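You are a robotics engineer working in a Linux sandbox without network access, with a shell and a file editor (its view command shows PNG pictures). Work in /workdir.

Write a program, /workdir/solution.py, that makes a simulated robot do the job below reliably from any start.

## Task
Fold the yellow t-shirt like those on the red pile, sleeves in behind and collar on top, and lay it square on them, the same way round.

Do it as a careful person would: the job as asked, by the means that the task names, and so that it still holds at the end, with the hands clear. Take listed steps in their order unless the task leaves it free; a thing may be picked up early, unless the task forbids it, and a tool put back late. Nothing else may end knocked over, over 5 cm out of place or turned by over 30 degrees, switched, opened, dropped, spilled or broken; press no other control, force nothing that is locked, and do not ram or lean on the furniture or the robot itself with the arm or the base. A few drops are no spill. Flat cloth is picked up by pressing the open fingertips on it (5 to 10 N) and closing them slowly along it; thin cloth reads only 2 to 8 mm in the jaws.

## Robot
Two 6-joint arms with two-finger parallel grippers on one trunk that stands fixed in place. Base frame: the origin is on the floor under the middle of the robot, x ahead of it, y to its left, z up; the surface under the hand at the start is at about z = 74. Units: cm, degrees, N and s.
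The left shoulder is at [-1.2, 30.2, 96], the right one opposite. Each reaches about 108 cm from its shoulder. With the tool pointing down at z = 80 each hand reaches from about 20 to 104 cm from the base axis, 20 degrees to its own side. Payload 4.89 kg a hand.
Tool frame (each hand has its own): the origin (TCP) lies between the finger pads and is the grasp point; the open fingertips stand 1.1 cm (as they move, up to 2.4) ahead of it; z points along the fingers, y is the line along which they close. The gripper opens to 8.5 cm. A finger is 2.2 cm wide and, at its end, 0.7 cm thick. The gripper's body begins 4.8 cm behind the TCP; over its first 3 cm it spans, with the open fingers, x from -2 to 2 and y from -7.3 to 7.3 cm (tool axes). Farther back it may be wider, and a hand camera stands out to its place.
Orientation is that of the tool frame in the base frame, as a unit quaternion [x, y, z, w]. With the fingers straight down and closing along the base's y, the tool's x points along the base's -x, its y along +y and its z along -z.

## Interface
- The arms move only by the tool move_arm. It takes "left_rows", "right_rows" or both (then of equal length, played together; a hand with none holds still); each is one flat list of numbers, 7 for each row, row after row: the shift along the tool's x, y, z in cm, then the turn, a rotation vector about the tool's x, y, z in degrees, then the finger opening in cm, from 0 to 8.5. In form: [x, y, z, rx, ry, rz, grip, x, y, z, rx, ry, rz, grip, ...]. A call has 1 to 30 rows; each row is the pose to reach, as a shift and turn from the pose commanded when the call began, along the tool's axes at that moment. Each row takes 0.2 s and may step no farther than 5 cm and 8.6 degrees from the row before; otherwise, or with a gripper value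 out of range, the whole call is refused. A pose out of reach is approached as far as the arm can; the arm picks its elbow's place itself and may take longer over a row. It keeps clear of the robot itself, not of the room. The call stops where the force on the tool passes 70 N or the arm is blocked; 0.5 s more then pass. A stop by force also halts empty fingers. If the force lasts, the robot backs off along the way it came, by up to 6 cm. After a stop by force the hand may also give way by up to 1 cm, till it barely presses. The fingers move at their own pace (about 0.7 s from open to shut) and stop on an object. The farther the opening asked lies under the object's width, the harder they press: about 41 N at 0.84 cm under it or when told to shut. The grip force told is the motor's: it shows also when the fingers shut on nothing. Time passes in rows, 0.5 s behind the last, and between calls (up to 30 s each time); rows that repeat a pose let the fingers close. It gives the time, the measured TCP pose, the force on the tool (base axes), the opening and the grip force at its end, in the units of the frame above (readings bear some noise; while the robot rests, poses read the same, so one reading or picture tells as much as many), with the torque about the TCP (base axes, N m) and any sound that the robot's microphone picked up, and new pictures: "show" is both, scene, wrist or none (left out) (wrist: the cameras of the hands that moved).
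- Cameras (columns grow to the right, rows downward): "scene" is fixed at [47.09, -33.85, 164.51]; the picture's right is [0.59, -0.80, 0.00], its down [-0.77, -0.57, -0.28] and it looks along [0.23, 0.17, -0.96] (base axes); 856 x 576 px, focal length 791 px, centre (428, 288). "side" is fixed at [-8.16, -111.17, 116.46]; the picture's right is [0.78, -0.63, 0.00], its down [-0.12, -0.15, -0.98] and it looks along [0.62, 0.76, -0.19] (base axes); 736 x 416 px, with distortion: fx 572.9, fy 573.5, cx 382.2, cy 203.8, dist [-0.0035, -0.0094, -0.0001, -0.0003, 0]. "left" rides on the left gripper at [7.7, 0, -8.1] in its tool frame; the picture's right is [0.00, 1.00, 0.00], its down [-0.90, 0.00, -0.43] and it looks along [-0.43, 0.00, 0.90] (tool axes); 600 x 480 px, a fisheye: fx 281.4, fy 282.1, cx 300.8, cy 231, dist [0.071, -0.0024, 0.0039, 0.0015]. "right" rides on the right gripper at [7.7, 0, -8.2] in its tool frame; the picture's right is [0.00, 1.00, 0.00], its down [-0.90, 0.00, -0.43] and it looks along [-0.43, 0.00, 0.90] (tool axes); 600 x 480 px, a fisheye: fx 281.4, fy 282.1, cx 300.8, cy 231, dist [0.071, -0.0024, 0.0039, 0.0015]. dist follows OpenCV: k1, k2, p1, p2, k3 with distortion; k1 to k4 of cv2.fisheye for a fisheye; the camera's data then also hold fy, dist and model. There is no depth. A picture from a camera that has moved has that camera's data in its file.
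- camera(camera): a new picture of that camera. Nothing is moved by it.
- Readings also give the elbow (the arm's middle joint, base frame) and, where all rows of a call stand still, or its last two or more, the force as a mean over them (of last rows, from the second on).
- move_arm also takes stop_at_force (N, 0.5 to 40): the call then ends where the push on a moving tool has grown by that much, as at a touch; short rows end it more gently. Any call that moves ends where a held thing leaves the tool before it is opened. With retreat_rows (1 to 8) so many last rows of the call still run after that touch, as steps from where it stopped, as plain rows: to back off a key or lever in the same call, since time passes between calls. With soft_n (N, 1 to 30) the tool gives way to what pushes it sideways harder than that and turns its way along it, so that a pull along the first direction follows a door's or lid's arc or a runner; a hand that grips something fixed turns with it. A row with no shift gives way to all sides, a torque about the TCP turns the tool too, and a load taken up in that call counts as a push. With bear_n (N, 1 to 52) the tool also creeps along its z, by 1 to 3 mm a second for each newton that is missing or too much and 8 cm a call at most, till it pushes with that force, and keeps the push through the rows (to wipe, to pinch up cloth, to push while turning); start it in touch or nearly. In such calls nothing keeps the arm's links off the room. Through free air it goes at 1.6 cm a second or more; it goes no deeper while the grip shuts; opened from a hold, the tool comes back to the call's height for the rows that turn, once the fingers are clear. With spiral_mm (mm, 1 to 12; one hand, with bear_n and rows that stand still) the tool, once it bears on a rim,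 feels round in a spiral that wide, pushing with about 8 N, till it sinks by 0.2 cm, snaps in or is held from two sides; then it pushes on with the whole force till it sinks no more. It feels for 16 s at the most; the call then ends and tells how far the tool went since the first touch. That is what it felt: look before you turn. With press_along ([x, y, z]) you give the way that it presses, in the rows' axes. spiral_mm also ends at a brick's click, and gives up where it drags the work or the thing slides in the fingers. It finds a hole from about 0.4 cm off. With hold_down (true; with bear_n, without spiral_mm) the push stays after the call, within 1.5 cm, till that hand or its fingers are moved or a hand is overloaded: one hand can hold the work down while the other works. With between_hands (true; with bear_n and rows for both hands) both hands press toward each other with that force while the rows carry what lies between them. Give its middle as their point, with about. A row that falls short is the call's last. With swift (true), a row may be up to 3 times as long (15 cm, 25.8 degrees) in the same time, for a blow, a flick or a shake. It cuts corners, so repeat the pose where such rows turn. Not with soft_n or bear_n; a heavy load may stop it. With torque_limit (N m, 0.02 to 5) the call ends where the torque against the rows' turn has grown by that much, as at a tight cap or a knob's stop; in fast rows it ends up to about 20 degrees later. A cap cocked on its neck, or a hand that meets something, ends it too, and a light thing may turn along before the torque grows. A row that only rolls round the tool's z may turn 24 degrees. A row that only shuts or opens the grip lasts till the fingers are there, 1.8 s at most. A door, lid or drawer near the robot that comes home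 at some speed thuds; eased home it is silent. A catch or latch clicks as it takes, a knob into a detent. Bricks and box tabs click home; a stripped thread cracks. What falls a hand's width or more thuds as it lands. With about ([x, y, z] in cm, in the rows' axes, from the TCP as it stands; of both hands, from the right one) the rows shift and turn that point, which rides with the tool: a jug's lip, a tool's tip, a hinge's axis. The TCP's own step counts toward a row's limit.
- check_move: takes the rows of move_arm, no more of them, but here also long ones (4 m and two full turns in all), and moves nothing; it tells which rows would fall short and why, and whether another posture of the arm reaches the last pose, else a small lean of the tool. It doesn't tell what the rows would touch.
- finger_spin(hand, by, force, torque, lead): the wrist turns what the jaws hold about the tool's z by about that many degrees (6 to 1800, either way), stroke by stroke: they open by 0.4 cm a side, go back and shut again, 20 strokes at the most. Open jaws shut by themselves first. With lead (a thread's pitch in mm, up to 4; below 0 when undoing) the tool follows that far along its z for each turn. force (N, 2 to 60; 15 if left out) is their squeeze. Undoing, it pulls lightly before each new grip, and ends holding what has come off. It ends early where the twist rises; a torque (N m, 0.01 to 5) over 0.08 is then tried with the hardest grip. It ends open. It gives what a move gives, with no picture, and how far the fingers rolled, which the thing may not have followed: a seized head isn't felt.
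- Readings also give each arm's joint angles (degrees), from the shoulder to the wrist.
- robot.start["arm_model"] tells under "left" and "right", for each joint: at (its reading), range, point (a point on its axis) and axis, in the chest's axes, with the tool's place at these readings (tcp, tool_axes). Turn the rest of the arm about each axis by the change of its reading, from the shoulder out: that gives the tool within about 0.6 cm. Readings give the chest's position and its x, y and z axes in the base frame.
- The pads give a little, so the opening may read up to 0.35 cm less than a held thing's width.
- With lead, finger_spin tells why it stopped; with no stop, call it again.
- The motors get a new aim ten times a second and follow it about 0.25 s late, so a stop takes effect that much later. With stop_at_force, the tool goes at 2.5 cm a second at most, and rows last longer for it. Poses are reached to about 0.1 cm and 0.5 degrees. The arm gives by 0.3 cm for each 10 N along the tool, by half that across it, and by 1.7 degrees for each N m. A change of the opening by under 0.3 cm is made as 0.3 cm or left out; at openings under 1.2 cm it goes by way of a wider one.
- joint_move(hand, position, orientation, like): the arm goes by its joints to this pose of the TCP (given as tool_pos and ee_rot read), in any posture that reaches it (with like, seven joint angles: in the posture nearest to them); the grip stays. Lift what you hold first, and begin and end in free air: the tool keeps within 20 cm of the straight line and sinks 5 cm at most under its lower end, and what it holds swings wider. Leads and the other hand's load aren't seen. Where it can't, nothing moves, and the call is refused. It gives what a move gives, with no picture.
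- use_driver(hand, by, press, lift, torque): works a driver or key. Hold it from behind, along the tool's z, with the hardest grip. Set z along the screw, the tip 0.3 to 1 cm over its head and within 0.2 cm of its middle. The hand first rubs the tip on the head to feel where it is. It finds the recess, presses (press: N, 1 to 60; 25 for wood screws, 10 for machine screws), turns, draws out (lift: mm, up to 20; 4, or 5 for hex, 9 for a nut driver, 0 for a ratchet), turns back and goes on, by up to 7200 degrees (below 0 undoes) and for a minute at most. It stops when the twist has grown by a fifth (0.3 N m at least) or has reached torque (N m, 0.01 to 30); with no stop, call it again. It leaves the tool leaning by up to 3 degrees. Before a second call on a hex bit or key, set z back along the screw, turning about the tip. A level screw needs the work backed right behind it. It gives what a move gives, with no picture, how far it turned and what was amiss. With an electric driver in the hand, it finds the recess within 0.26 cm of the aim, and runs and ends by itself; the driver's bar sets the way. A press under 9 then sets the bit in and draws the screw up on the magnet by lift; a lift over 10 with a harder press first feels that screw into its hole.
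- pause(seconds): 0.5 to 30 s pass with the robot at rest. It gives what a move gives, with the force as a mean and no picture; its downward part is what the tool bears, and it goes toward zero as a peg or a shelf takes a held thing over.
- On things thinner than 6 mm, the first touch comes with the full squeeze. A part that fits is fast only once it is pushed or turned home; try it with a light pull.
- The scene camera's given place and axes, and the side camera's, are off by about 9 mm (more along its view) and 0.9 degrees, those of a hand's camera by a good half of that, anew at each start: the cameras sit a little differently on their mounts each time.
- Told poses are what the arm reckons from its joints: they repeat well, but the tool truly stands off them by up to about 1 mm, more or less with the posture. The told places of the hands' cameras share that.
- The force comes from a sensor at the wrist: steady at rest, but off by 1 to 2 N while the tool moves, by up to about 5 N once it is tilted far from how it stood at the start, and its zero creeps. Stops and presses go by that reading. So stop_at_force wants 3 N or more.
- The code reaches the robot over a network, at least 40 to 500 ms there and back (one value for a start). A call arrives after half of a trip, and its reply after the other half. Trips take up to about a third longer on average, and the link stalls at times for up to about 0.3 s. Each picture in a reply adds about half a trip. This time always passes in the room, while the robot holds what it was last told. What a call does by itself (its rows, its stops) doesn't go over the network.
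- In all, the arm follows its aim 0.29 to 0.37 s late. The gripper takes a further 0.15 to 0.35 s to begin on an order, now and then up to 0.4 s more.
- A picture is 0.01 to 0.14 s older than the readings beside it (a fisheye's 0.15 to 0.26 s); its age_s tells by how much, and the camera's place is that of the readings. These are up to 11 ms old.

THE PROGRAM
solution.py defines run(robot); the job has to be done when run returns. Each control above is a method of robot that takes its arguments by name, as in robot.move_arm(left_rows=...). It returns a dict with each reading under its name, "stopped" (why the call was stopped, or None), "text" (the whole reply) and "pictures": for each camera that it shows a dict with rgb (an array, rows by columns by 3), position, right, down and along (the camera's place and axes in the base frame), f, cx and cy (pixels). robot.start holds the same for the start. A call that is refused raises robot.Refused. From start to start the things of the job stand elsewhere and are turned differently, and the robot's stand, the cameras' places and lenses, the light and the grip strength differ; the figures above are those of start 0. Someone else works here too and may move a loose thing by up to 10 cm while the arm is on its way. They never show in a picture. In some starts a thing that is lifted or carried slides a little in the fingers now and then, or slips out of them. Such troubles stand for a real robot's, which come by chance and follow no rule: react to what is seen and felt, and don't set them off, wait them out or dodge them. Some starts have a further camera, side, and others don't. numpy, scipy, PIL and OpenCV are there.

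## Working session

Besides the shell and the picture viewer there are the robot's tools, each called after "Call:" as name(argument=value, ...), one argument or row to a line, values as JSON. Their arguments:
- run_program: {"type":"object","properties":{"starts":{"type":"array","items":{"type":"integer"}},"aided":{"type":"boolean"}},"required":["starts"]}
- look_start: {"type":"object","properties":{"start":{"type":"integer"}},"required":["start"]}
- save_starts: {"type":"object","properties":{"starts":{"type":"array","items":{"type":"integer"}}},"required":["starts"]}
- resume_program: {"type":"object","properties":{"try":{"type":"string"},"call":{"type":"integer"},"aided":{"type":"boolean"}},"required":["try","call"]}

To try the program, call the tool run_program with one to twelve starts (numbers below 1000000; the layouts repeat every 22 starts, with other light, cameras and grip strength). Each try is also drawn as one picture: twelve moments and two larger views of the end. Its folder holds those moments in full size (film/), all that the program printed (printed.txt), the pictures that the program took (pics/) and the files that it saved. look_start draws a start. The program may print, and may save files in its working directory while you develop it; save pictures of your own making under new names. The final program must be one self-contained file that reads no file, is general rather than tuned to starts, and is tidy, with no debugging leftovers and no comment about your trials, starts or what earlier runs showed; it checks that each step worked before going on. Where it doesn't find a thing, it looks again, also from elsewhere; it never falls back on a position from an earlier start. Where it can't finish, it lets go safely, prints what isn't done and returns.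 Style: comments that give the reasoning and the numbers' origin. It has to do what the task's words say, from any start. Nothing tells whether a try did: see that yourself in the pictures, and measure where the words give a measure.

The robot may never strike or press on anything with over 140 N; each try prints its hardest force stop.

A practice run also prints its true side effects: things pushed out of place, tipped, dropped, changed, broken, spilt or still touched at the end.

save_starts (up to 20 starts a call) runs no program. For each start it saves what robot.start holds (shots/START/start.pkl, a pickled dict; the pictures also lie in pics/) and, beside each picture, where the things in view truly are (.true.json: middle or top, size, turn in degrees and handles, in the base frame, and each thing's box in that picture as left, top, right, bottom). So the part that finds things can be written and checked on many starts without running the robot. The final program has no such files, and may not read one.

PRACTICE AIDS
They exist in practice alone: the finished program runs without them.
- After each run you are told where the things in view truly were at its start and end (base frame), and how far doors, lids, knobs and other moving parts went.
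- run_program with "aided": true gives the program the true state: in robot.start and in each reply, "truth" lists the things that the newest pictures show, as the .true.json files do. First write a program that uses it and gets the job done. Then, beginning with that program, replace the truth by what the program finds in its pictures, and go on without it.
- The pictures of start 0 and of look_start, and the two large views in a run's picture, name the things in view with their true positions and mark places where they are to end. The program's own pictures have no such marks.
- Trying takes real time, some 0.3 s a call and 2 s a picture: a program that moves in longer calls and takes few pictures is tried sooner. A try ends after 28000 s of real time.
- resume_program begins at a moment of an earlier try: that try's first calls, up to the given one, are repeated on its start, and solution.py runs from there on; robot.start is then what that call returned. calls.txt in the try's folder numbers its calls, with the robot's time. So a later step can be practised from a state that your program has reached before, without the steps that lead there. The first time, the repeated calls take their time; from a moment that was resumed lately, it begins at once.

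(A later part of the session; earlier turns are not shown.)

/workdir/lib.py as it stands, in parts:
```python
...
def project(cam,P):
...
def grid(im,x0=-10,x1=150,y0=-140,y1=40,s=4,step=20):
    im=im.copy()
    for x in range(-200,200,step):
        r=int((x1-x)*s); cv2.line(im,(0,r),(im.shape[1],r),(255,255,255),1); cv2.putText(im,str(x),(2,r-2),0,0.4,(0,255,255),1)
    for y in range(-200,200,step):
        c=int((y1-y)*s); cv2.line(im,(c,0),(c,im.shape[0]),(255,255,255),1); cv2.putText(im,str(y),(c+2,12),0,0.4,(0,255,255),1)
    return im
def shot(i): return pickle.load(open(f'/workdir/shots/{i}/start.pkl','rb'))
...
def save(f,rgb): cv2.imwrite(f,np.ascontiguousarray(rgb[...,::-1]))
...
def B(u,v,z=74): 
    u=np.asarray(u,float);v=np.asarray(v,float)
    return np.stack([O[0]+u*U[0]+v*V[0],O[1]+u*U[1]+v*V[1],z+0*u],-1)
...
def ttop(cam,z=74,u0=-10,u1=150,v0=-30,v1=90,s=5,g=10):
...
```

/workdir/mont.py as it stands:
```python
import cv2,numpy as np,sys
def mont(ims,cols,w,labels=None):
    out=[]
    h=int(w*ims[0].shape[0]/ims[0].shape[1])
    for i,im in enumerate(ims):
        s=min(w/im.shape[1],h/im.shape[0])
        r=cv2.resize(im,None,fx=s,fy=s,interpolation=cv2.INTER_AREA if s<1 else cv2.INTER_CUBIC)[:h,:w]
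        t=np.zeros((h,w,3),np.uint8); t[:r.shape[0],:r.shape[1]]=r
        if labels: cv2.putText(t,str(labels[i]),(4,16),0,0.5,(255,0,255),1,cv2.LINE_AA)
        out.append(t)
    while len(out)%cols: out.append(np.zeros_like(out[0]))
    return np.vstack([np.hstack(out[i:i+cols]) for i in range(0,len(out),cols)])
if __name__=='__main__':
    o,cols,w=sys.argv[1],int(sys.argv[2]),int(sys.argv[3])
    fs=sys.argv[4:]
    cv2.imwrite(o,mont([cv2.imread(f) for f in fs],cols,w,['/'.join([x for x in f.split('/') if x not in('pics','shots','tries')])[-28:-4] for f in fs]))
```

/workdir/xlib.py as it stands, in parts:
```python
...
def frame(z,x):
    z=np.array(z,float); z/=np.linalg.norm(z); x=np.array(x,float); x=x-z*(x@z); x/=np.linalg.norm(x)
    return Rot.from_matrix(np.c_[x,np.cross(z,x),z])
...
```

```bash
cd /workdir; for d in runs/005*; do echo $d; head -1 $d/printed.txt; tail -1 $d/printed.txt; done; grep -v centre runs/005_start0/printed.txt | cut -c1-220; ls runs/005_start0/pics | grep png | tr '\n' ' '
```

```text
runs/005_start0
case /workdir/runs/005_start0 1798094694.335023
1798095552.7775207
runs/005_start1
case /workdir/runs/005_start1 1798094391.7065682
1798095500.9357634
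runs/005_start12
case /workdir/runs/005_start12 1798094417.712393
1798095491.1293094
runs/005_start13
case /workdir/runs/005_start13 1798094686.642311
1798095520.6498268
runs/005_start17
case /workdir/runs/005_start17 1798094396.5810564
Refused: row 1 steps farther than a row can; nothing moved
runs/005_start21
case /workdir/runs/005_start21 1798094504.9187138
1798095523.3439496
runs/005_start22
case /workdir/runs/005_start22 1798094395.499067
1798095427.5343468
runs/005_start3
case /workdir/runs/005_start3 1798094771.7977266
Refused: row 1 steps farther than a row can; nothing moved
runs/005_start4
case /workdir/runs/005_start4 1798094725.944131
1798095543.0865562
runs/005_start6
case /workdir/runs/005_start6 1798094396.1291926
1798095528.7924714
runs/005_start7
case /workdir/runs/005_start7 1798094719.6288147
1798095523.90271
runs/005_start8
case /workdir/runs/005_start8 1798094694.6813145
Refused: row 1 steps farther than a row can; nothing moved
case /workdir/runs/005_start0 1798094694.335023
move t=3.2 rt=22 None left [37.59, -9.99, 103.97] F[-0.1, -1.7, -1.4] w8.53 q[46.8, 21.7, 0.0, 131.2, 228.0, 91.9, 0.4] right [81.34, -24.43, 88.08] F[-0.1, -0.5, 1.1] w4.0 q[3.2, 44.4, 0.0, 66.6, 110.7, 90.0, -30.7]
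move t=6.6 rt=82 None right [81.41, -24.37, 76.65] F[-1.8, 1.6, 12.0] w0.28 q[3.1, 51.8, 0.0, 71.5, 123.6, 89.8, -31.4]
move t=11.5 rt=248 None right [60.15, -38.13, 135.48] F[0.1, 0.2, -0.4] w0.28 q[-10.1, 14.2, 0.0, 40.9, 55.2, 90.1, -44.2]
turn -142.6324303532033
move t=16.1 rt=384 None right [60.3, -38.27, 136.04] F[0.3, -0.2, -0.9] w0.28 q[-10.2, 15.6, 0.0, 37.9, 53.2, 90.3, 98.6]
move t=18.9 rt=460 None left [51.76, -27.79, 97.79] F[-0.2, -1.5, -1.2] w6.04 q[48.5, 47.9, 0.0, 92.2, 215.1, 93.5, 0.9]
move t=23.8 rt=603 None left [56.59, -35.51, 95.58] F[-0.4, -1.5, -1.7] w0.47 q[49.6, 58.7, 0.0, 72.3, 205.7, 94.0, 1.4]
move t=27.9 rt=745 None left [50.26, -39.71, 125.99] F[-0.3, -1.0, -1.7] w0.47 q[55.7, 40.5, 0.0, 48.0, 148.1, 99.3, 5.1] right [82.18, -58.07, 125.98] F[-0.5, -0.9, 0.3] w0.28 q[-29.8, 29.3, 0.0, 44.3, 89.9, 64.4, 19.0]
move t=35.5 rt=837 None left [74.27, -15.75, 79.89] F[-0.6, -1.2, -0.3] w0.47 q[28.5, 58.8, 0.0, 76.5, 179.2, 78.5, -11.5] right [106.09, -33.96, 79.96] F[-1.3, -0.9, 1.2] w0.28 q[-9.0, 73.9, 0.0, 39.4, 148.2, 65.2, 44.0
move t=41.9 rt=857 None left [35.51, -4.99, 105.0] F[-0.3, -1.0, -0.8] w4.0 q[43.3, -2.6, 0.0, 129.2, 171.6, 88.7, -1.3] right [63.81, -47.59, 124.9] F[-0.5, -0.6, 0.8] w8.53 q[-27.0, 4.4, 0.0, 73.6, 84.4, 71.0, 19.0]
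1798095552.7775207
000_left.png 000_right.png 000_scene.png 000_side.png 001_left.png 001_right.png 004_right.png 005_left.png 008_left.png 009_left.png 011_left.png 012_left.png 012_right.png 012_scene.png 013_side.png 014_left.png 014_right.png 014_scene.png 015_left.png 015_right.png 015_scene.png 016_side.png 
```

```bash
cd /workdir; python3 mont.py v/a.png 4 470 $(for s in 0 7 13; do R=runs/005_start$s/pics; echo $R/009_left.png $R/011_left.png $R/013_side.png $R/015_right.png; done)
```

```text
[ WARN:0@0.081] global loadsave.cpp:275 findDecoder imread_('runs/005_start7/pics/011_left.png'): can't open/read file: check file path/integrity
[ WARN:0@0.121] global loadsave.cpp:275 findDecoder imread_('runs/005_start13/pics/011_left.png'): can't open/read file: check file path/integrity
Traceback (most recent call last):
  File "/workdir/mont.py", line 16, in <module>
    cv2.imwrite(o,mont([cv2.imread(f) for f in fs],cols,w,['/'.join([x for x in f.split('/') if x not in('pics','shots','tries')])[-28:-4] for f in fs]))
                  ~~~~^^^^^^^^^^^^^^^^^^^^^^^^^^^^^^^^^^^^^^^^^^^^^^^^^^^^^^^^^^^^^^^^^^^^^^^^^^^^^^^^^^^^^^^^^^^^^^^^^^^^^^^^^^^^^^^^^^^^^^^^^^^^^^^^^^
  File "/workdir/mont.py", line 6, in mont
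    s=min(w/im.shape[1],h/im.shape[0])
            ^^^^^^^^
AttributeError: 'NoneType' object has no attribute 'shape'
```

View /workdir/v/a.png

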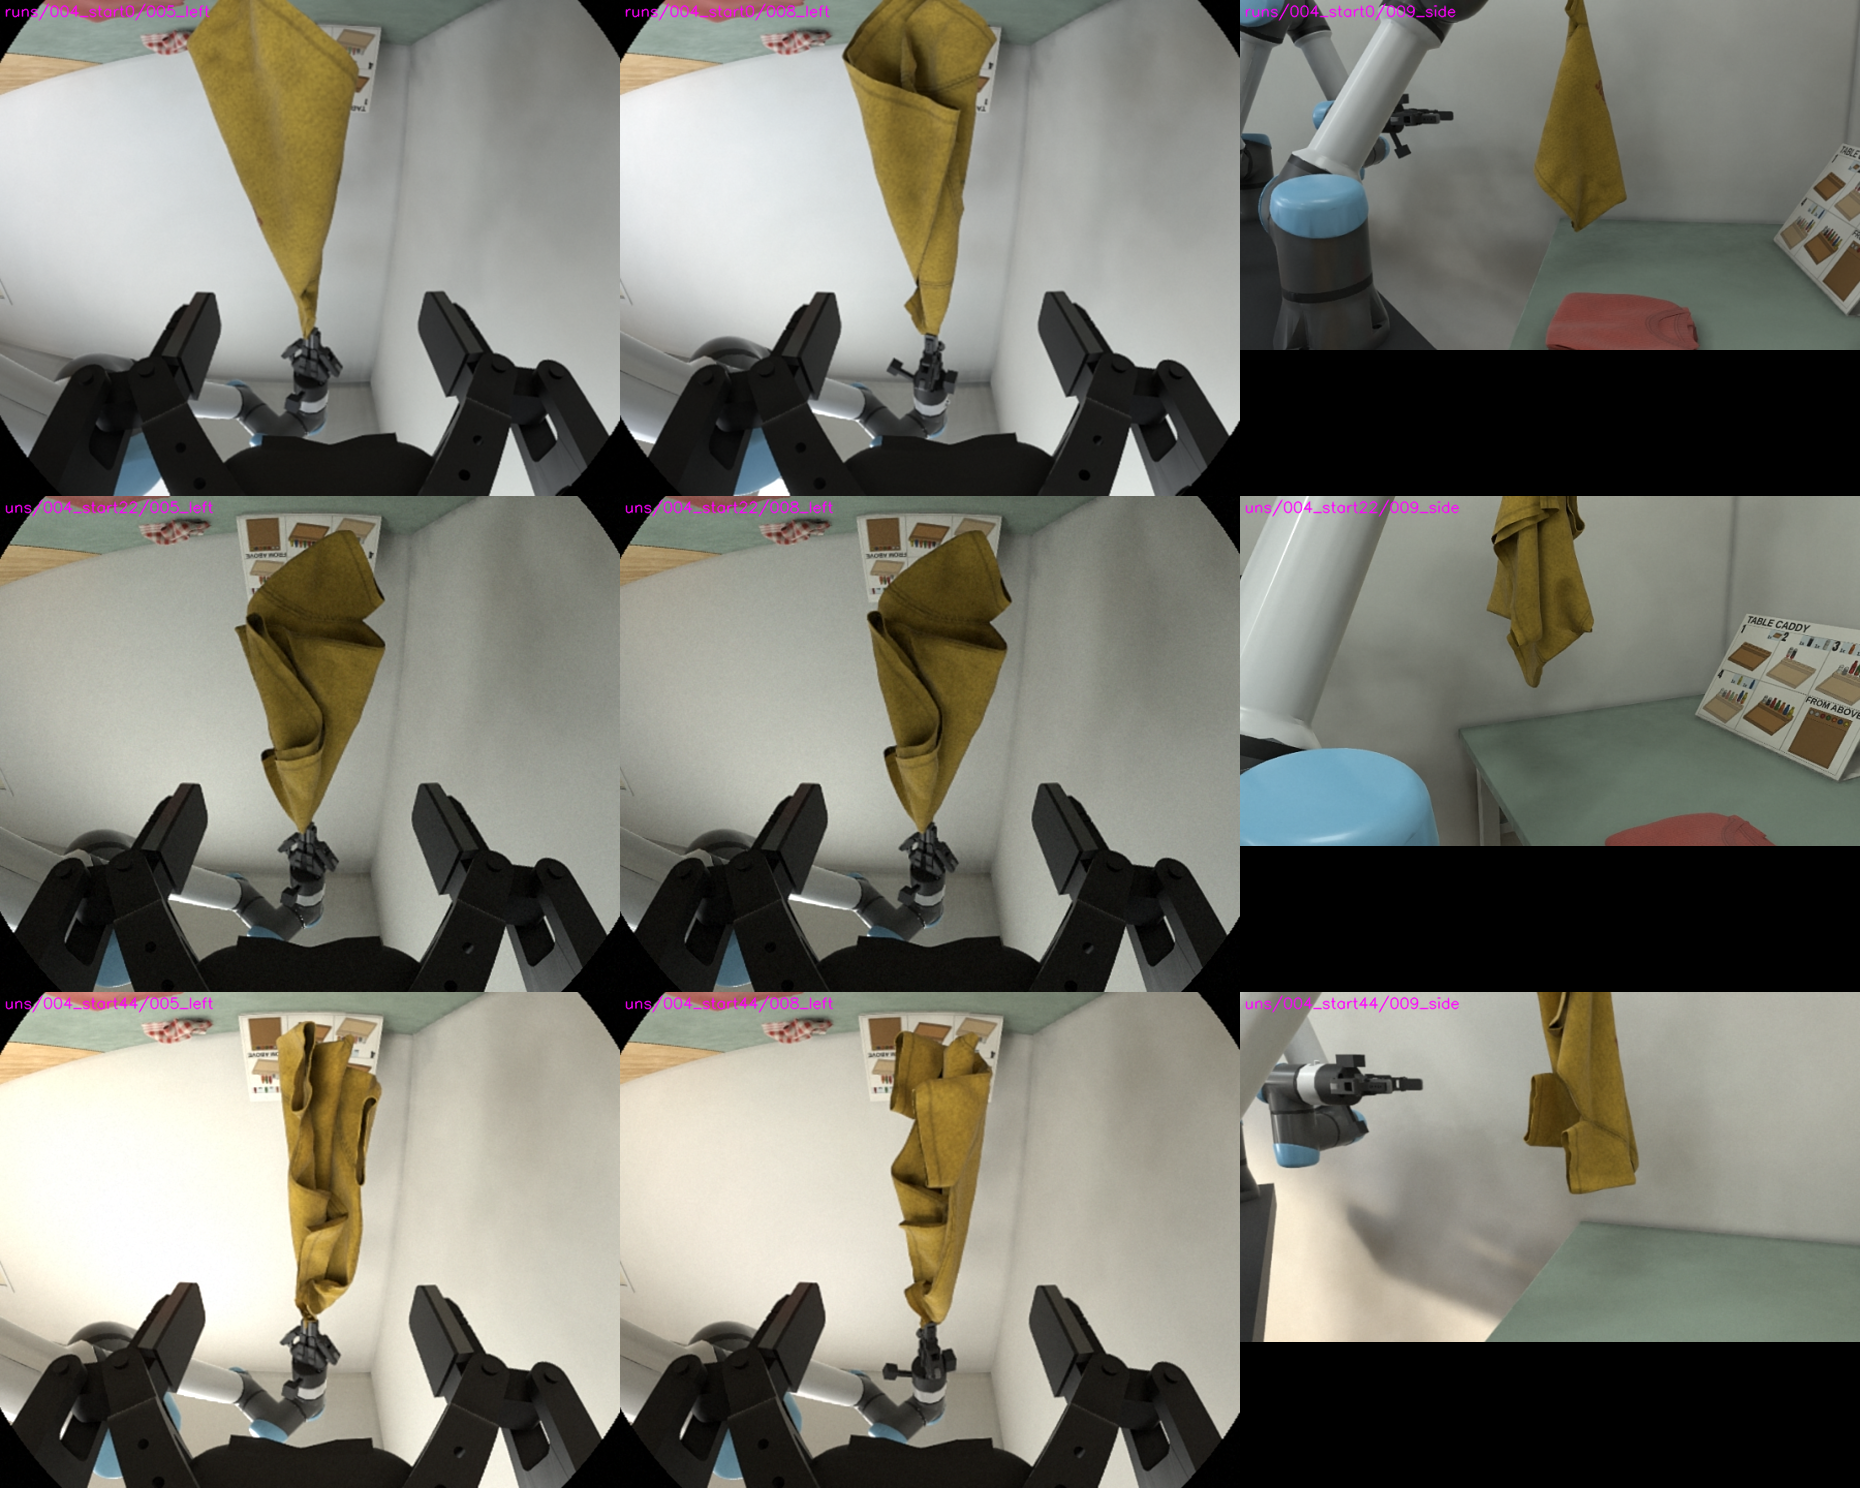

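```bash
cd /workdir; rm v/a.png; python3 mont.py v/a.png 4 420 $(for s in 0 7 13; do R=runs/005_start$s/pics; ls $R/*_left.png | tail -5 | head -2; ls $R/*_side.png | tail -2 | head -1;  ls $R/*_right.png | tail -1; done)
```

```text
(no output)
```

View /workdir/v/a.png

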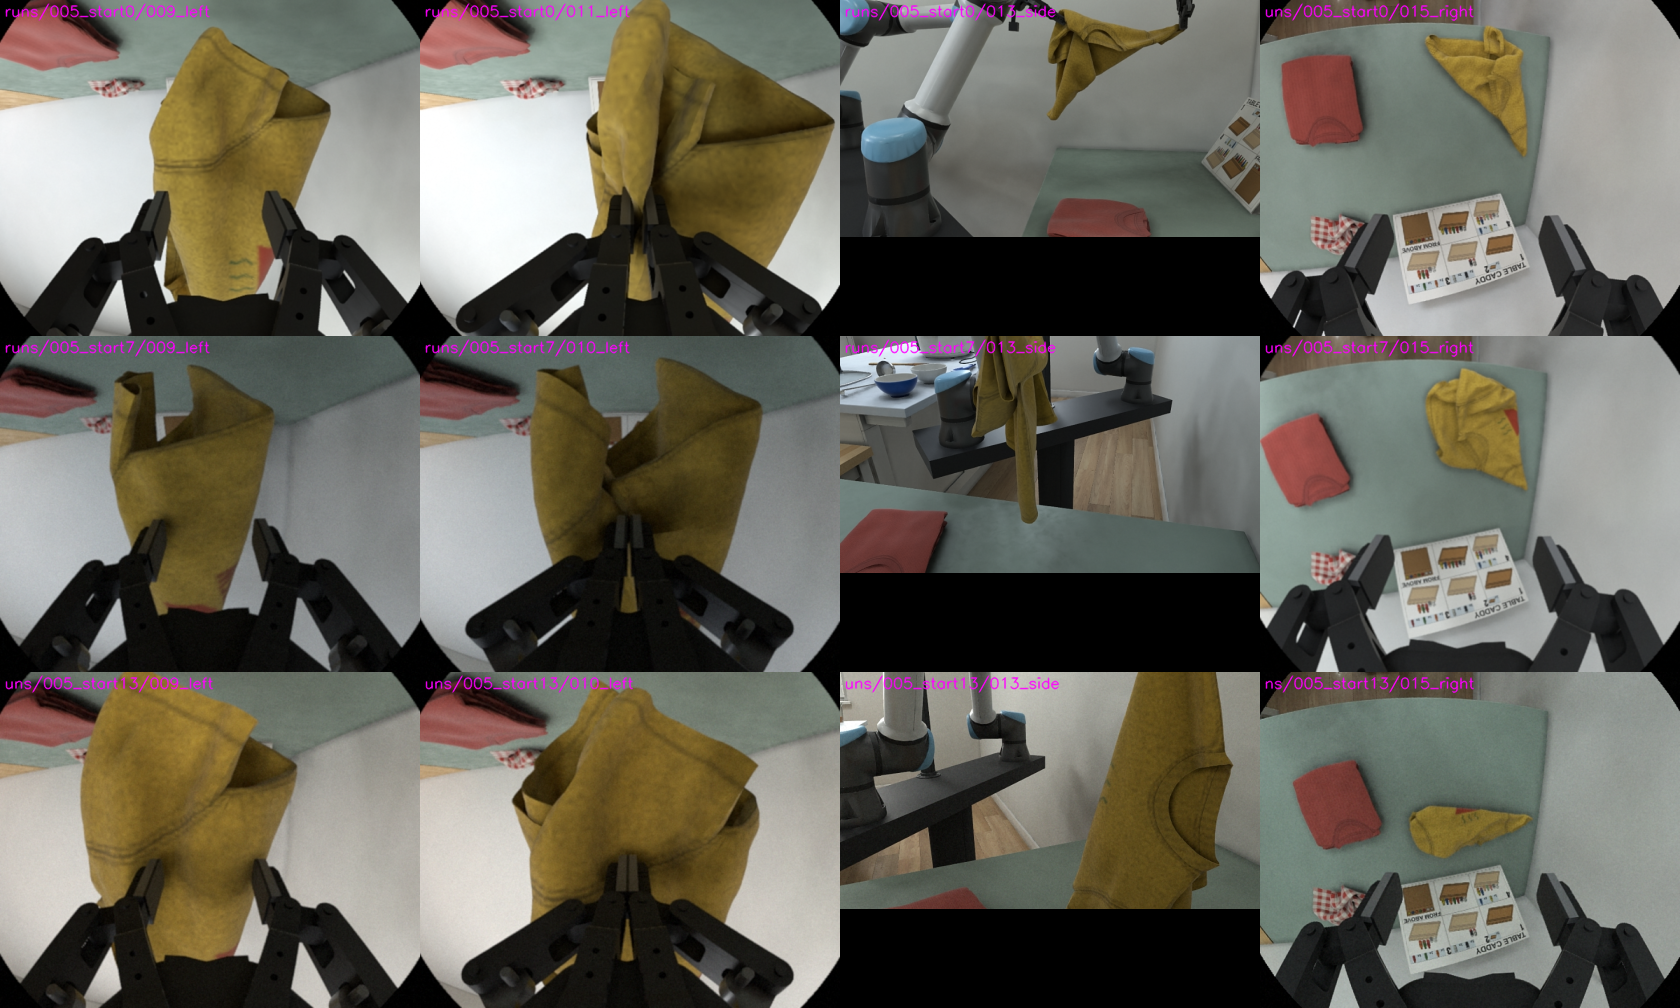

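```bash
cd /workdir; python3 - <<'E'
from lib import *
from mont import mont
ims=[];lab=[]
for i in range(22):
    d=shot(i)
    ims.append(ttop(d['pictures']['left'],u0=-15,u1=45,v0=-15,v1=45,s=4));lab.append(f'{i}')
save('v/a.png',mont(ims,8,240,lab))
E
```

```text
(no output)
```

View /workdir/v/a.png

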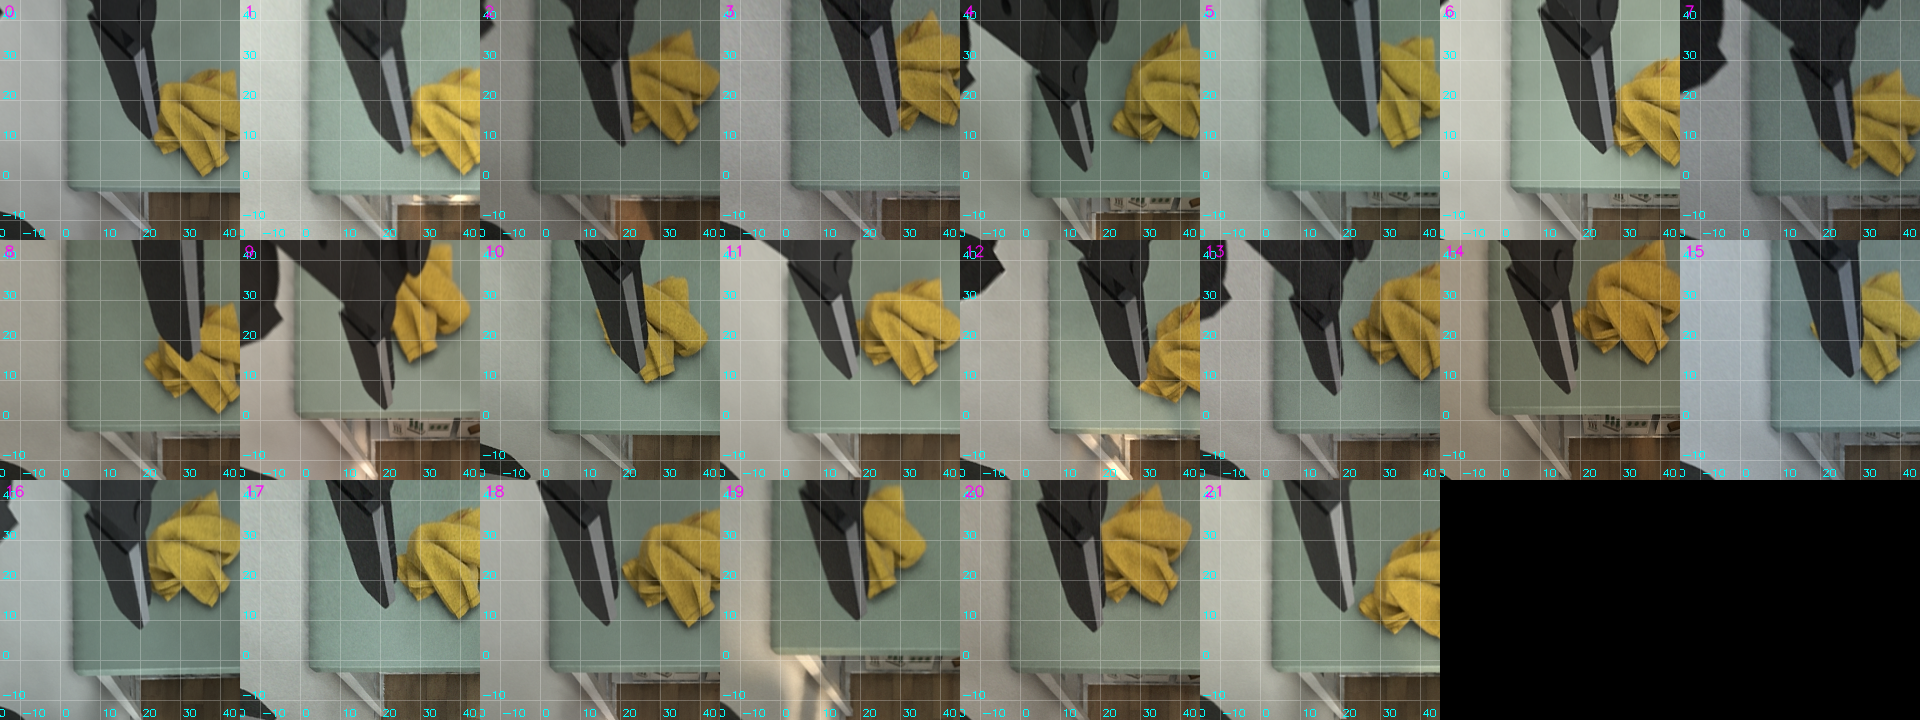

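```bash
cd /workdir; python3 - <<'E'
from lib import *
def st(im,m):
    h=cv2.cvtColor(im,cv2.COLOR_RGB2HSV_FULL).astype(float)[m]
    H=(h[:,0]*360/256+90)%360-90
    return 'H%4.0f..%4.0f S%.2f..%.2f V%3.0f..%3.0f'%(*np.percentile(H,[2,98]),*np.percentile(h[:,1]/255,[2,98]),*np.percentile(h[:,2],[2,98]))
def patch(c,P,r=3):
    g=np.mgrid[-r:r:30j,-r:r:30j].reshape(2,-1).T
    uv=project(c,np.array(P)+np.c_[g,0*g[:,0]]).round().astype(int); m=np.zeros(c['rgb'].shape[:2],bool)
    ok=(uv[:,0]>=0)&(uv[:,0]<m.shape[1])&(uv[:,1]>=0)&(uv[:,1]<m.shape[0]); m[uv[ok,1],uv[ok,0]]=1
    return m
for i in range(0,24):
    d=shot(i); c=d['pictures']['right']; im=cv2.GaussianBlur(c['rgb'],(0,0),1)
    th=json.load(open(f'shots/{i}/pics/000_right.true.json'))['things']
    hs=cv2.cvtColor(im,cv2.COLOR_RGB2HSV_FULL)
    b=th[0]['box']; m=np.zeros(im.shape[:2],bool); m[b[1]:b[3],b[0]:b[2]]=1; m&=(hs[...,1]>120)&(hs[...,2]>40); m=cv2.erode(m.astype(np.uint8),np.ones((5,5)))>0
    print(i,'Y',st(im,m),'|R',st(im,patch(c,th[1]['centre'],7)),'|T',st(im,patch(c,B(55,8))|patch(c,B(60,52))),'|F',st(im,patch(c,B(45,-10))))
E
```

```text
0 Y H  42..  45 S0.56..0.67 V114..193 |R H   4..   6 S0.52..0.57 V142..168 |T H  90.. 217 S0.02..0.11 V 42..152 |F H   0..  60 S0.01..0.37 V102..150
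1 Y H  41..  46 S0.55..0.71 V 95..187 |R H   6..   8 S0.56..0.61 V116..152 |T H  96.. 120 S0.09..0.13 V 47..145 |F H  34..  51 S0.09..0.14 V105..122
2 Y H  39..  42 S0.60..0.71 V 95..181 |R H   6..  10 S0.43..0.60 V117..143 |T H  30..  94 S0.08..0.13 V 39..120 |F H  28..  32 S0.18..0.47 V 86..125
3 Y H  42..  46 S0.57..0.67 V 94..177 |R H   3..   6 S0.49..0.55 V129..156 |T H 146.. 210 S0.05..0.13 V 42..139 |F H  27..  30 S0.21..0.49 V 97..197
4 Y H  45..  48 S0.57..0.70 V 78..144 |R H   6..   8 S0.53..0.59 V 92..115 |T H  75.. 163 S0.04..0.15 V 28..113 |F H  31..  49 S0.12..0.49 V172..237
5 Y H  42..  46 S0.58..0.72 V 89..179 |R H   7..   8 S0.58..0.61 V107..134 |T H  60.. 117 S0.09..0.15 V 39..133 |F H  49..  66 S0.07..0.10 V114..136
6 Y H  44..  48 S0.58..0.69 V 93..175 |R H   6..   8 S0.50..0.56 V142..165 |T H 120.. 156 S0.04..0.14 V 40..158 |F H  31..  53 S0.08..0.40 V 89..105
7 Y H  42..  46 S0.57..0.67 V 86..162 |R H   3..   6 S0.47..0.55 V120..150 |T H  60.. 210 S0.03..0.13 V 34..121 |F H  30.. 150 S0.01..0.38 V 74..112
8 Y H  42..  46 S0.56..0.71 V 97..188 |R H   6..   8 S0.52..0.58 V126..156 |T H  75.. 131 S0.07..0.13 V 43..142 |F H  34..  83 S0.05..0.37 V103..155
9 Y H  39..  44 S0.58..0.71 V 95..189 |R H   6..   8 S0.55..0.60 V135..160 |T H  38.. 100 S0.11..0.20 V 39..138 |F H  28..  32 S0.20..0.25 V182..220
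10 Y H  45..  48 S0.53..0.64 V129..211 |R H   4..   6 S0.46..0.53 V153..182 |T H 141.. 180 S0.04..0.15 V 41..171 |F H  34.. 100 S0.04..0.37 V 99..143
11 Y H  38..  42 S0.61..0.75 V 97..173 |R H   7..  10 S0.60..0.66 V114..137 |T H  30..  82 S0.11..0.24 V 42..124 |F H  30..  38 S0.17..0.47 V 98..143
12 Y H  38..  42 S0.62..0.72 V 88..162 |R H   4..   6 S0.51..0.58 V126..153 |T H  34..  83 S0.11..0.21 V 33..117 |F H  24..  30 S0.16..0.23 V112..137
13 Y H  45..  48 S0.57..0.67 V 88..168 |R H   4..   7 S0.47..0.55 V119..145 |T H 138.. 180 S0.05..0.15 V 35..135 |F H  32..  84 S0.05..0.39 V 78..107
14 Y H  42..  45 S0.62..0.74 V 77..134 |R H   7..  10 S0.58..0.64 V 81.. 97 |T H  11.. 103 S0.13..0.52 V 34.. 99 |F H  32..  53 S0.11..0.45 V 68..105
15 Y H  42..  48 S0.52..0.65 V126..179 |R H   1..   4 S0.47..0.53 V138..164 |T H 158.. 172 S0.12..0.14 V106..149 |F H  90.. 210 S0.01..0.04 V106..127
16 Y H  44..  48 S0.59..0.70 V106..210 |R H   7..  10 S0.53..0.58 V110..141 |T H  84.. 117 S0.06..0.15 V 46..140 |F H  34..  63 S0.11..0.42 V 99..144
17 Y H  46..  49 S0.54..0.64 V115..204 |R H   3..   6 S0.47..0.53 V139..170 |T H  90.. 190 S0.04..0.16 V 45..155 |F H  32.. 120 S0.03..0.36 V 98..151
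18 Y H  42..  45 S0.58..0.71 V 85..153 |R H   4..   8 S0.53..0.59 V102..123 |T H  39.. 125 S0.09..0.15 V 37..115 |F H  30..  35 S0.18..0.22 V135..222
19 Y H  42..  46 S0.58..0.71 V101..180 |R H   7..  10 S0.52..0.59 V118..141 |T H  51.. 110 S0.05..0.16 V 42..131 |F H  30..  41 S0.16..0.49 V 96..161
20 Y H  42..  45 S0.60..0.69 V103..163 |R H   4..   7 S0.53..0.58 V109..133 |T H  60.. 150 S0.02..0.13 V 36..132 |F H  30..  42 S0.10..0.42 V 84..105
21 Y H  39..  44 S0.61..0.73 V101..205 |R H   7..  45 S0.09..0.60 V 51..157 |T H  38..  82 S0.14..0.20 V 29..147 |F H  38..  42 S0.14..0.17 V136..163
22 Y H  45..  48 S0.54..0.70 V 80..157 |R H   6..   8 S0.55..0.59 V 91..114 |T H 131.. 142 S0.13..0.16 V117..128 |F H  52..  81 S0.06..0.11 V 82..100
23 Y H  42..  45 S0.57..0.70 V 81..147 |R H   4..   7 S0.53..0.58 V 94..117 |T H  60.. 141 S0.06..0.13 V 34..108 |F H  32..  46 S0.06..0.15 V 96..115
```

```bash
cd /workdir; mkdir -p src; cat > src/a_base.py <<'E'
import math

import cv2
import numpy as np
from scipy import ndimage
from scipy.spatial.transform import Rotation

UP = np.array([0.0, 0.0, 1.0])
OPEN = 8.5          # the gripper's widest opening
TIP = 2.4           # shut fingertips stand this far ahead of the TCP
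FINGER = 1.1        # half a finger's width
ROW_S = 0.2         # a row's duration


class Trouble(Exception):
    """A step did not work; the message says which."""


def unit(x):
    x = np.asarray(x, float)
    return x / max(np.linalg.norm(x), 1e-9)


def norm(x):
    return float(np.linalg.norm(x))


def heading(degrees):
    a = math.radians(degrees)
    return np.array([math.cos(a), math.sin(a)])


def angle_of(d):
    return math.degrees(math.atan2(d[1], d[0]))


def left_of(d):
    return np.array([-d[1], d[0]])


def at(xy, z):
    return np.array([xy[0], xy[1], z], float)


def leaning(tilt, toward):
    """The fingers' direction when they lean from straight down toward a heading."""
    t = math.radians(tilt)
    return at(unit(toward[:2]) * math.sin(t), -math.cos(t))


# ---------------------------------------------------------------- arms

class Arm:
    """One arm's geometry, in the working frame.

    A pose is 7 numbers: the TCP, the fingers' direction, and the roll of the
    last joint. Interpolating these never winds that joint past its stop.
    """

    ROLL_LIMIT = 168.0   # the joint stops at 175

    def __init__(self, name, model, chest, chest_axes):
        self.name = name
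        point = np.array(model["point"]) @ chest_axes + chest
        axis = np.array(model["axis"]) @ chest_axes
        tcp = np.array(model["tcp"]) @ chest_axes + chest
        side = unit(axis[1])

        def in_plane(d):
            return norm(d - side * (d @ side))

        self.foot = self.base = point[0]
        self.upper = in_plane(point[3] - point[1])
        self.fore = in_plane(point[4] - point[3])
        self.hand = abs((point[5] - tcp) @ unit(axis[6]))
        wrist = tcp + unit(point[6] - tcp) * self.hand
        self.link = in_plane(wrist - point[4])
        self.offset = float((wrist - point[0]) @ side)

    def chain(self, p, fingers):
        """The last link's direction, the forearm's end, and its distance from the shoulder."""
        wrist = p - fingers * self.hand
        d = wrist - self.base
        r = max(norm(d[:2]), abs(self.offset) + 1)
        ahead = heading(angle_of(d) - math.degrees(math.asin(self.offset / r)))
        side = at(left_of(ahead), 0)
        link = unit(np.cross(fingers, side))
        end = wrist - link * self.link - side * self.offset
        return link, end, norm(end - self.base)

    def spare(self, p, fingers):
        """How much farther the arm could stretch."""
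        return self.upper + self.fore - self.chain(p, fingers)[2]

    def axes(self, pose):
        z = unit(pose[3:6])
        link = self.chain(pose[:3], z)[0]
        r = math.radians(pose[6])
        x = -(link * math.cos(r) + np.cross(link, z) * math.sin(r))
        return np.column_stack([x, np.cross(z, x), z])

    def roll(self, p, fingers, front):
        """The roll that turns the hand's front (the side away from its camera) toward `front`."""
        link = self.chain(p, fingers)[0]
        return math.degrees(math.atan2(front @ np.cross(link, fingers), front @ link))

    def pose(self, p, fingers=-UP, front=None, near=None):
        """With `near`, the fingers may swap places: the roll nearest to it is taken."""
        p, fingers = np.asarray(p, float), unit(fingers)
        roll = 0.0 if front is None else self.roll(p, fingers, np.resize(np.r_[front, 0.0], 3))
        if near is not None:
            roll += 180 * round((near - roll) / 180)
            if abs(roll) > self.ROLL_LIMIT:
                roll -= math.copysign(180, roll)
        return np.r_[p, fingers, np.clip(roll, -self.ROLL_LIMIT, self.ROLL_LIMIT)]

    def lean(self, p, toward=None, least=0, spare=1.5):
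        """The most upright direction of the fingers with which the arm reaches p."""
        p = np.asarray(p, float)
        toward = p - self.base if toward is None else toward
        options = [leaning(t, toward) for t in range(least, 81, 4)]
        for fingers in options:
            if self.spare(p, fingers) >= spare:
                return fingers
        return max(options, key=lambda f: self.spare(p, f))


class Rig:
    """The robot, seen from a working frame that is later laid on the table's corner."""

    def __init__(self, robot):
        self.robot = robot
        self.now = robot.start
        chest, axes = np.array(self.now["chest position"]), np.array(self.now["chest axes"])
        self.arms = {h: Arm(h, robot.start["arm_model"][h], chest, axes) for h in ("left", "right")}
        self.left, self.right = self.arms["left"], self.arms["right"]
        self.grip = {h: OPEN if self.width(h) > 1.5 else 0.0 for h in self.arms}
        self.set_frame(np.zeros(3), np.eye(3))

    def set_frame(self, origin, axes):
        self.origin, self.frame = origin, axes
        for arm in self.arms.values():
            arm.base = (arm.foot - origin) @ axes

    def width(self, hand):
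        return self.now[hand + "_grip_width"]

    def force(self, hand):
        return np.array(self.now[hand + "_ft_force"]) @ self.frame

    def tcp(self, hand):
        return (np.array(self.now[hand + "_tool_pos"]) - self.origin) @ self.frame

    def axes(self, hand):
        return self.frame.T @ Rotation.from_quat(self.now[hand + "_ee_rot"]).as_matrix()

    def pose(self, hand):
        p, axes = self.tcp(hand), self.axes(hand)
        return np.r_[p, axes[:, 2], self.arms[hand].roll(p, axes[:, 2], -axes[:, 0])]

    def picture(self, hand, fresh=False):
        reply = self.now
        if fresh or hand not in (reply.get("pictures") or {}):
            reply = self.robot.camera(camera=hand)
        return Picture(reply["pictures"][hand], self.origin, self.frame)

    def plan(self):
        return Plan(self)


class Plan:
    """A sequence of moves, sent in as few calls as possible."""

    def __init__(self, rig):
        self.rig = rig
        self.state = {h: np.r_[rig.pose(h), rig.grip[h]] for h in rig.arms}
        self.legs = []
        self.used = set()

    def pose(self, hand):
        return self.state[hand][:7].copy()

    def go(self, left=None, right=None, speed=22.0, ease=1, grip=None):
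        """Pass through the poses, both hands in step.

        `ease` averages the path over so many rows. That rounds its corners, and
        over 6 rows (a hanging shirt's period of 1.3 s) it leaves no swing.
        """
        ways = {h: np.atleast_2d(w) for h, w in (("left", left), ("right", right)) if w is not None}
        self.used |= set(ways)
        rows = {h: [s[:7]] for h, s in self.state.items()}
        for i in range(max(len(w) for w in ways.values())):
            goals = {h: ways[h][min(i, len(ways[h]) - 1)] if h in ways else rows[h][-1] for h in rows}
            count = max(self._count(h, rows[h][-1], goals[h], speed) for h in ways)
            for h in rows:
                rows[h] += list(np.linspace(rows[h][-1], goals[h], count + 1)[1:])
        leg = {}
        for h in rows:
            path = np.array([rows[h][0]] * (ease - 1) + rows[h][1:] + [rows[h][-1]] * (ease - 1))
            path = np.array([path[i:i + ease].mean(0) for i in range(len(path) - ease + 1)])
            opening = grip if grip is not None and h in ways else self.state[h][7]
            leg[h] = np.c_[path, np.full(len(path), opening)]
        return self._add(leg)

    def _count(self, hand, a, b, speed):
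        """Rows needed to keep under the speed and under a row's limit of 5 cm and 8.6 degrees."""
        arm = self.rig.arms[hand]
        turns = Rotation.from_matrix([arm.axes(x) for x in np.linspace(a, b, 9)])
        turn = 8 * np.degrees((turns[:-1].inv() * turns[1:]).magnitude()).max()
        return max(1, math.ceil(norm(b[:3] - a[:3]) / min(speed * ROW_S, 4.7)), math.ceil(turn / 7.8))

    def grip(self, **openings):
        """A row that only works the fingers lasts until they are there."""
        self.used |= set(openings)
        return self._add({h: np.r_[s[:7], openings.get(h, s[7])][None] for h, s in self.state.items()})

    def wait(self, rows):
        return self._add({h: np.tile(s, (rows, 1)) for h, s in self.state.items()})

    def _add(self, leg):
        self.legs.append(leg)
        self.state = {h: leg[h][-1] for h in leg}
        return self

    def run(self, look=False, **options):
        """Returns why the robot stopped early, or None."""
        calls = []
        for leg in self.legs:
            for i in range(0, len(leg["left"]), 30):
                part = {h: leg[h][i:i + 30] for h in leg}
                if calls and len(calls[-1]["left"]) + len(part["left"]) <= 30:
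                    calls[-1] = {h: np.vstack([calls[-1][h], part[h]]) for h in part}
                else:
                    calls.append(part)
        rig = self.rig
        for call in calls:
            arguments = dict(options, **{h + "_rows": self._rows(h, call[h]) for h in self.used})
            if look and call is calls[-1]:
                arguments["show"] = "wrist"
            rig.now = rig.robot.move_arm(**arguments)
            for h in self.used:
                rig.grip[h] = float(call[h][0 if rig.now["stopped"] else -1, 7])
            if rig.now["stopped"]:
                return rig.now["stopped"]
        return None

    def _rows(self, hand, path):
        """Rows from the measured pose; a step over the limit is cut short and made up by the next."""
        p, axes = self.rig.tcp(hand), self.rig.axes(hand)
        shift, turn, rows = np.zeros(3), Rotation.identity(), []
        for pose in path:
            step = (pose[:3] - p) @ axes - shift
            shift = shift + step * min(1.0, 4.95 / max(norm(step), 1e-9))
            goal = Rotation.from_matrix(axes.T @ self.rig.arms[hand].axes(pose))
            step = (turn.inv() * goal).as_rotvec(degrees=True)
            turn = turn * Rotation.from_rotvec(step * min(1.0, 8.3 / max(norm(step), 1e-9)), degrees=True)
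            rows += [*shift, *turn.as_rotvec(degrees=True), pose[7]]
        return [round(float(x), 3) for x in rows]


# ---------------------------------------------------------------- pictures

class Picture:
    """A hand camera's picture, with the camera's place in the working frame."""

    def __init__(self, data, origin, frame):
        self.rgb = np.ascontiguousarray(data["rgb"], np.uint8)
        self.place = (np.array(data["position"]) - origin) @ frame
        self.axes = frame.T @ np.column_stack([data["right"], data["down"], data["along"]])
        self.focal = np.array([data["f"], data.get("fy", data["f"])])
        self.centre = np.array([data["cx"], data["cy"]])
        self.theta = np.linspace(0, 1.5, 301)
        self.radius = self.theta * np.polyval([*np.array(data["dist"])[::-1], 1], self.theta ** 2)

    def pixels(self, points):
        d = (points - self.place) @ self.axes
        r = np.hypot(d[..., 0], d[..., 1]) + 1e-9
        scale = np.interp(np.arctan2(r, d[..., 2]), self.theta, self.radius) / r
        return d[..., :2] * scale[..., None] * self.focal + self.centre

    def rays(self, pixels):
        d = (np.asarray(pixels, float) - self.centre) / self.focal
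        r = np.hypot(d[..., 0], d[..., 1]) + 1e-9
        theta = np.interp(r, self.radius, self.theta)
        return np.concatenate([d * (np.sin(theta) / r)[..., None], np.cos(theta)[..., None]], -1) @ self.axes.T

    def clear(self):
        """Pixels inside the lens's circle that the open fingers don't cover."""
        rows, cols = np.indices(self.rgb.shape[:2])
        x, y = (cols - self.centre[0]) / self.focal[0], (rows - self.centre[1]) / self.focal[1]
        # The open fingertips show 0.2 to 0.3 rad under the centre and 0.37 rad to each side.
        return (np.hypot(x, y) < 1.15) & ((y < 0.16) | ((abs(x) < 0.3) & (y < 0.55)))


def hsv(rgb):
    """Hue in degrees from -90 to 270 (so red is in one piece), saturation and value from 0 to 1."""
    h, s, v = cv2.split(cv2.cvtColor(rgb.astype(np.float32) / 255, cv2.COLOR_RGB2HSV))
    return (h + 90) % 360 - 90, s, v


def is_yellow(rgb):
    """The shirt's hue is about 44 degrees; wood's is under 35, and it is paler."""
    h, s, v = hsv(cv2.GaussianBlur(rgb, (0, 0), 0.7))
    return (h > 33) & (h < 62) & (s > 0.42) & (v > 0.08)


def is_red(rgb):
    h, s, v = hsv(cv2.GaussianBlur(rgb, (0, 0), 0.7))
    return (h > -15) & (h < 19) & (s > 0.33) & (v > 0.1)


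def disc(radius):
    size = 2 * int(round(radius)) + 1
    return cv2.getStructuringElement(cv2.MORPH_ELLIPSE, (size, size))


def opened(mask, radius):
    return cv2.morphologyEx(mask.astype(np.uint8), cv2.MORPH_OPEN, disc(radius)) > 0


def closed(mask, radius):
    return cv2.morphologyEx(mask.astype(np.uint8), cv2.MORPH_CLOSE, disc(radius)) > 0


def largest(mask):
    labels, count = ndimage.label(mask)
    if count == 0:
        return mask
    return labels == 1 + np.argmax(np.bincount(labels.ravel())[1:])


class TopView:
    """A picture redrawn as seen from straight above, true to scale at one height."""

    def __init__(self, picture, low, high, z=0.0, scale=5.0):
        self.picture, self.low, self.z, self.scale = picture, np.array(low, float), z, scale
        cols, rows = np.ceil((np.array(high) - self.low) * scale).astype(int)
        self.grid = self.points(np.stack(np.meshgrid(np.arange(cols), np.arange(rows)), -1))
        source = picture.pixels(np.dstack([self.grid, np.full((rows, cols), z)])).astype(np.float32)
        self.rgb = cv2.remap(picture.rgb, source, None, cv2.INTER_CUBIC)
        self.seen = cv2.remap(picture.clear().astype(np.uint8), source, None, cv2.INTER_NEAREST) > 0

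    def points(self, cells):
        return self.low + np.asarray(cells, float) / self.scale

    def cells(self, points):
        return (np.asarray(points, float) - self.low) * self.scale

    def sample(self, image, points):
        cells = self.cells(points)
        return ndimage.map_coordinates(np.asarray(image, np.float32), [cells[..., 1], cells[..., 0]], order=1)

    def area(self, mask):
        return mask.sum() / self.scale ** 2

    def outline(self, mask):
        contours = cv2.findContours(mask.astype(np.uint8), cv2.RETR_EXTERNAL, cv2.CHAIN_APPROX_NONE)[0]
        return self.points(max(contours, key=len)[:, 0]) if contours else np.zeros((0, 2))

    def shirt(self):
        """The shirt, with its print."""
        mask = opened(is_yellow(self.rgb) & self.seen, 1)
        return ndimage.binary_fill_holes(largest(mask))
E
cat > src/b_table.py <<'E'


def find_table(picture, height):
    """The table's corner next to the shirt, and the direction along its near edge (base frame).

    The top is greener than the floor and the wall; both edges are found as
    the straight lines over which that steps up most.
    """
    view = TopView(picture, picture.place[:2] - 90, picture.place[:2] + 90, height, 2.0)
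    shirt = view.shirt()
    if view.area(shirt) < 60:
        return None
    middle = view.grid[shirt].mean(0)
    r, g, b = cv2.split(cv2.GaussianBlur(view.rgb, (0, 0), 0.6).astype(np.float32) + 8)
    green = (g - 0.75 * r - 0.25 * b) / g
    plain = view.seen & ~ndimage.binary_dilation(shirt | opened(is_red(view.rgb), 5), iterations=3)
    green = np.clip(green - np.median(green[plain & ndimage.binary_dilation(shirt, iterations=12)]), -0.12, 0.02)
    offsets = np.arange(-55, 0, 0.5)

    def edge(inward, span):
        points = middle + offsets[:, None, None] * inward + span[None, :, None] * left_of(inward)
        values, valid = view.sample(green, points), view.sample(plain, points) > 0.99
        steps = np.where(valid[6:] & valid[:-6], values[6:] - values[:-6], 0).mean(1)
        steps = ndimage.gaussian_filter1d(steps, 2)
        return steps.max(), offsets[3 + steps.argmax()]

    ahead = angle_of(middle)
    _, angle = max((edge(heading(a), np.arange(-70, 15))[0], a) for a in ahead + np.arange(-60, 30, 1.0))
    inward = heading(angle)
    along = -left_of(inward)
    near_step, near = edge(inward, np.arange(-40, 15))
    end_step, end = edge(along, np.arange(near + 3, near + 45))
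    if min(near_step, end_step) < 0.012:
        return None
    return middle + near * inward + end * along, along
E
cat > dev.py <<'E'
import glob,os,json,pickle,numpy as np,cv2
def source(): return ''.join(open(f).read() for f in sorted(glob.glob('/workdir/src/*.py')))
exec(compile(source(),'main','exec'),globals())
def shot(i): return pickle.load(open(f'/workdir/shots/{i}/start.pkl','rb'))
def loadcam(png):
    c=json.load(open(png[:-4]+'.json')); c['rgb']=cv2.imread(png)[...,::-1].copy(); return c
def save(f,rgb): cv2.imwrite(f,np.ascontiguousarray(rgb[...,::-1]))
from mont import mont
E
python3 - <<'E'
from dev import *
import time
for i in range(24):
    d=shot(i); t=time.time()
    r=find_table(Picture(d['pictures']['right'],np.zeros(3),np.eye(3)),74)
    if r is None: print(i,None); continue
    c=r[0]-[85,2]; print(i,np.round([-(c[0]+c[1])/2**.5,(c[0]-c[1])/2**.5],1),round(angle_of(r[1]),1),end=' | ')
print(time.time()-t)
class R: start=d
rig=Rig(R); print(vars(rig.left),vars(rig.right)); print(rig.pose('left'),rig.pose('right'),d['left_joint angles'],d['right_joint angles']); print(rig.left.axes(rig.pose('left')).round(3))
E
```

```text
0 None
1 None
2 None
3 None
4 None
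5 None
6 None
7 None
8 None
9 None
10 None
11 None
12 None
13 None
14 None
15 None
16 None
17 None
18 None
19 None
20 None
21 None
22 None
23 None
0.2153925895690918
{'name': 'left', 'foot': array([ 5.9832, 42.0024, 96.    ]), 'base': array([ 5.9832, 42.0024, 96.    ]), 'upper': 42.49766314138066, 'fore': 39.20097365678253, 'hand': np.float64(24.195088853852873), 'link': 10.001806803490712, 'offset': -13.395110627581632} {'name': 'right', 'foot': array([  6.0168, -41.9976,  96.    ]), 'base': array([  6.0168, -41.9976,  96.    ]), 'upper': 42.50195594155617, 'fore': 39.20341366177858, 'hand': np.float64(24.204221822295615), 'link': 9.997604587998575, 'offset': 13.407493276805335}
[ 56.01         1.94       106.99         0.           0.
  -1.          26.62459185] [ 44.26       -55.62       108.52         0.           0.
  -1.          38.89060362] [26.6, 19.0, 0.0, 78.4, 97.3, 90.0, 26.7] [-38.9, -14.5, 0.0, 111.0, 96.5, 90.0, -38.9]
[[-1. -0.  0.]
 [-0.  1.  0.]
 [-0.  0. -1.]]
```

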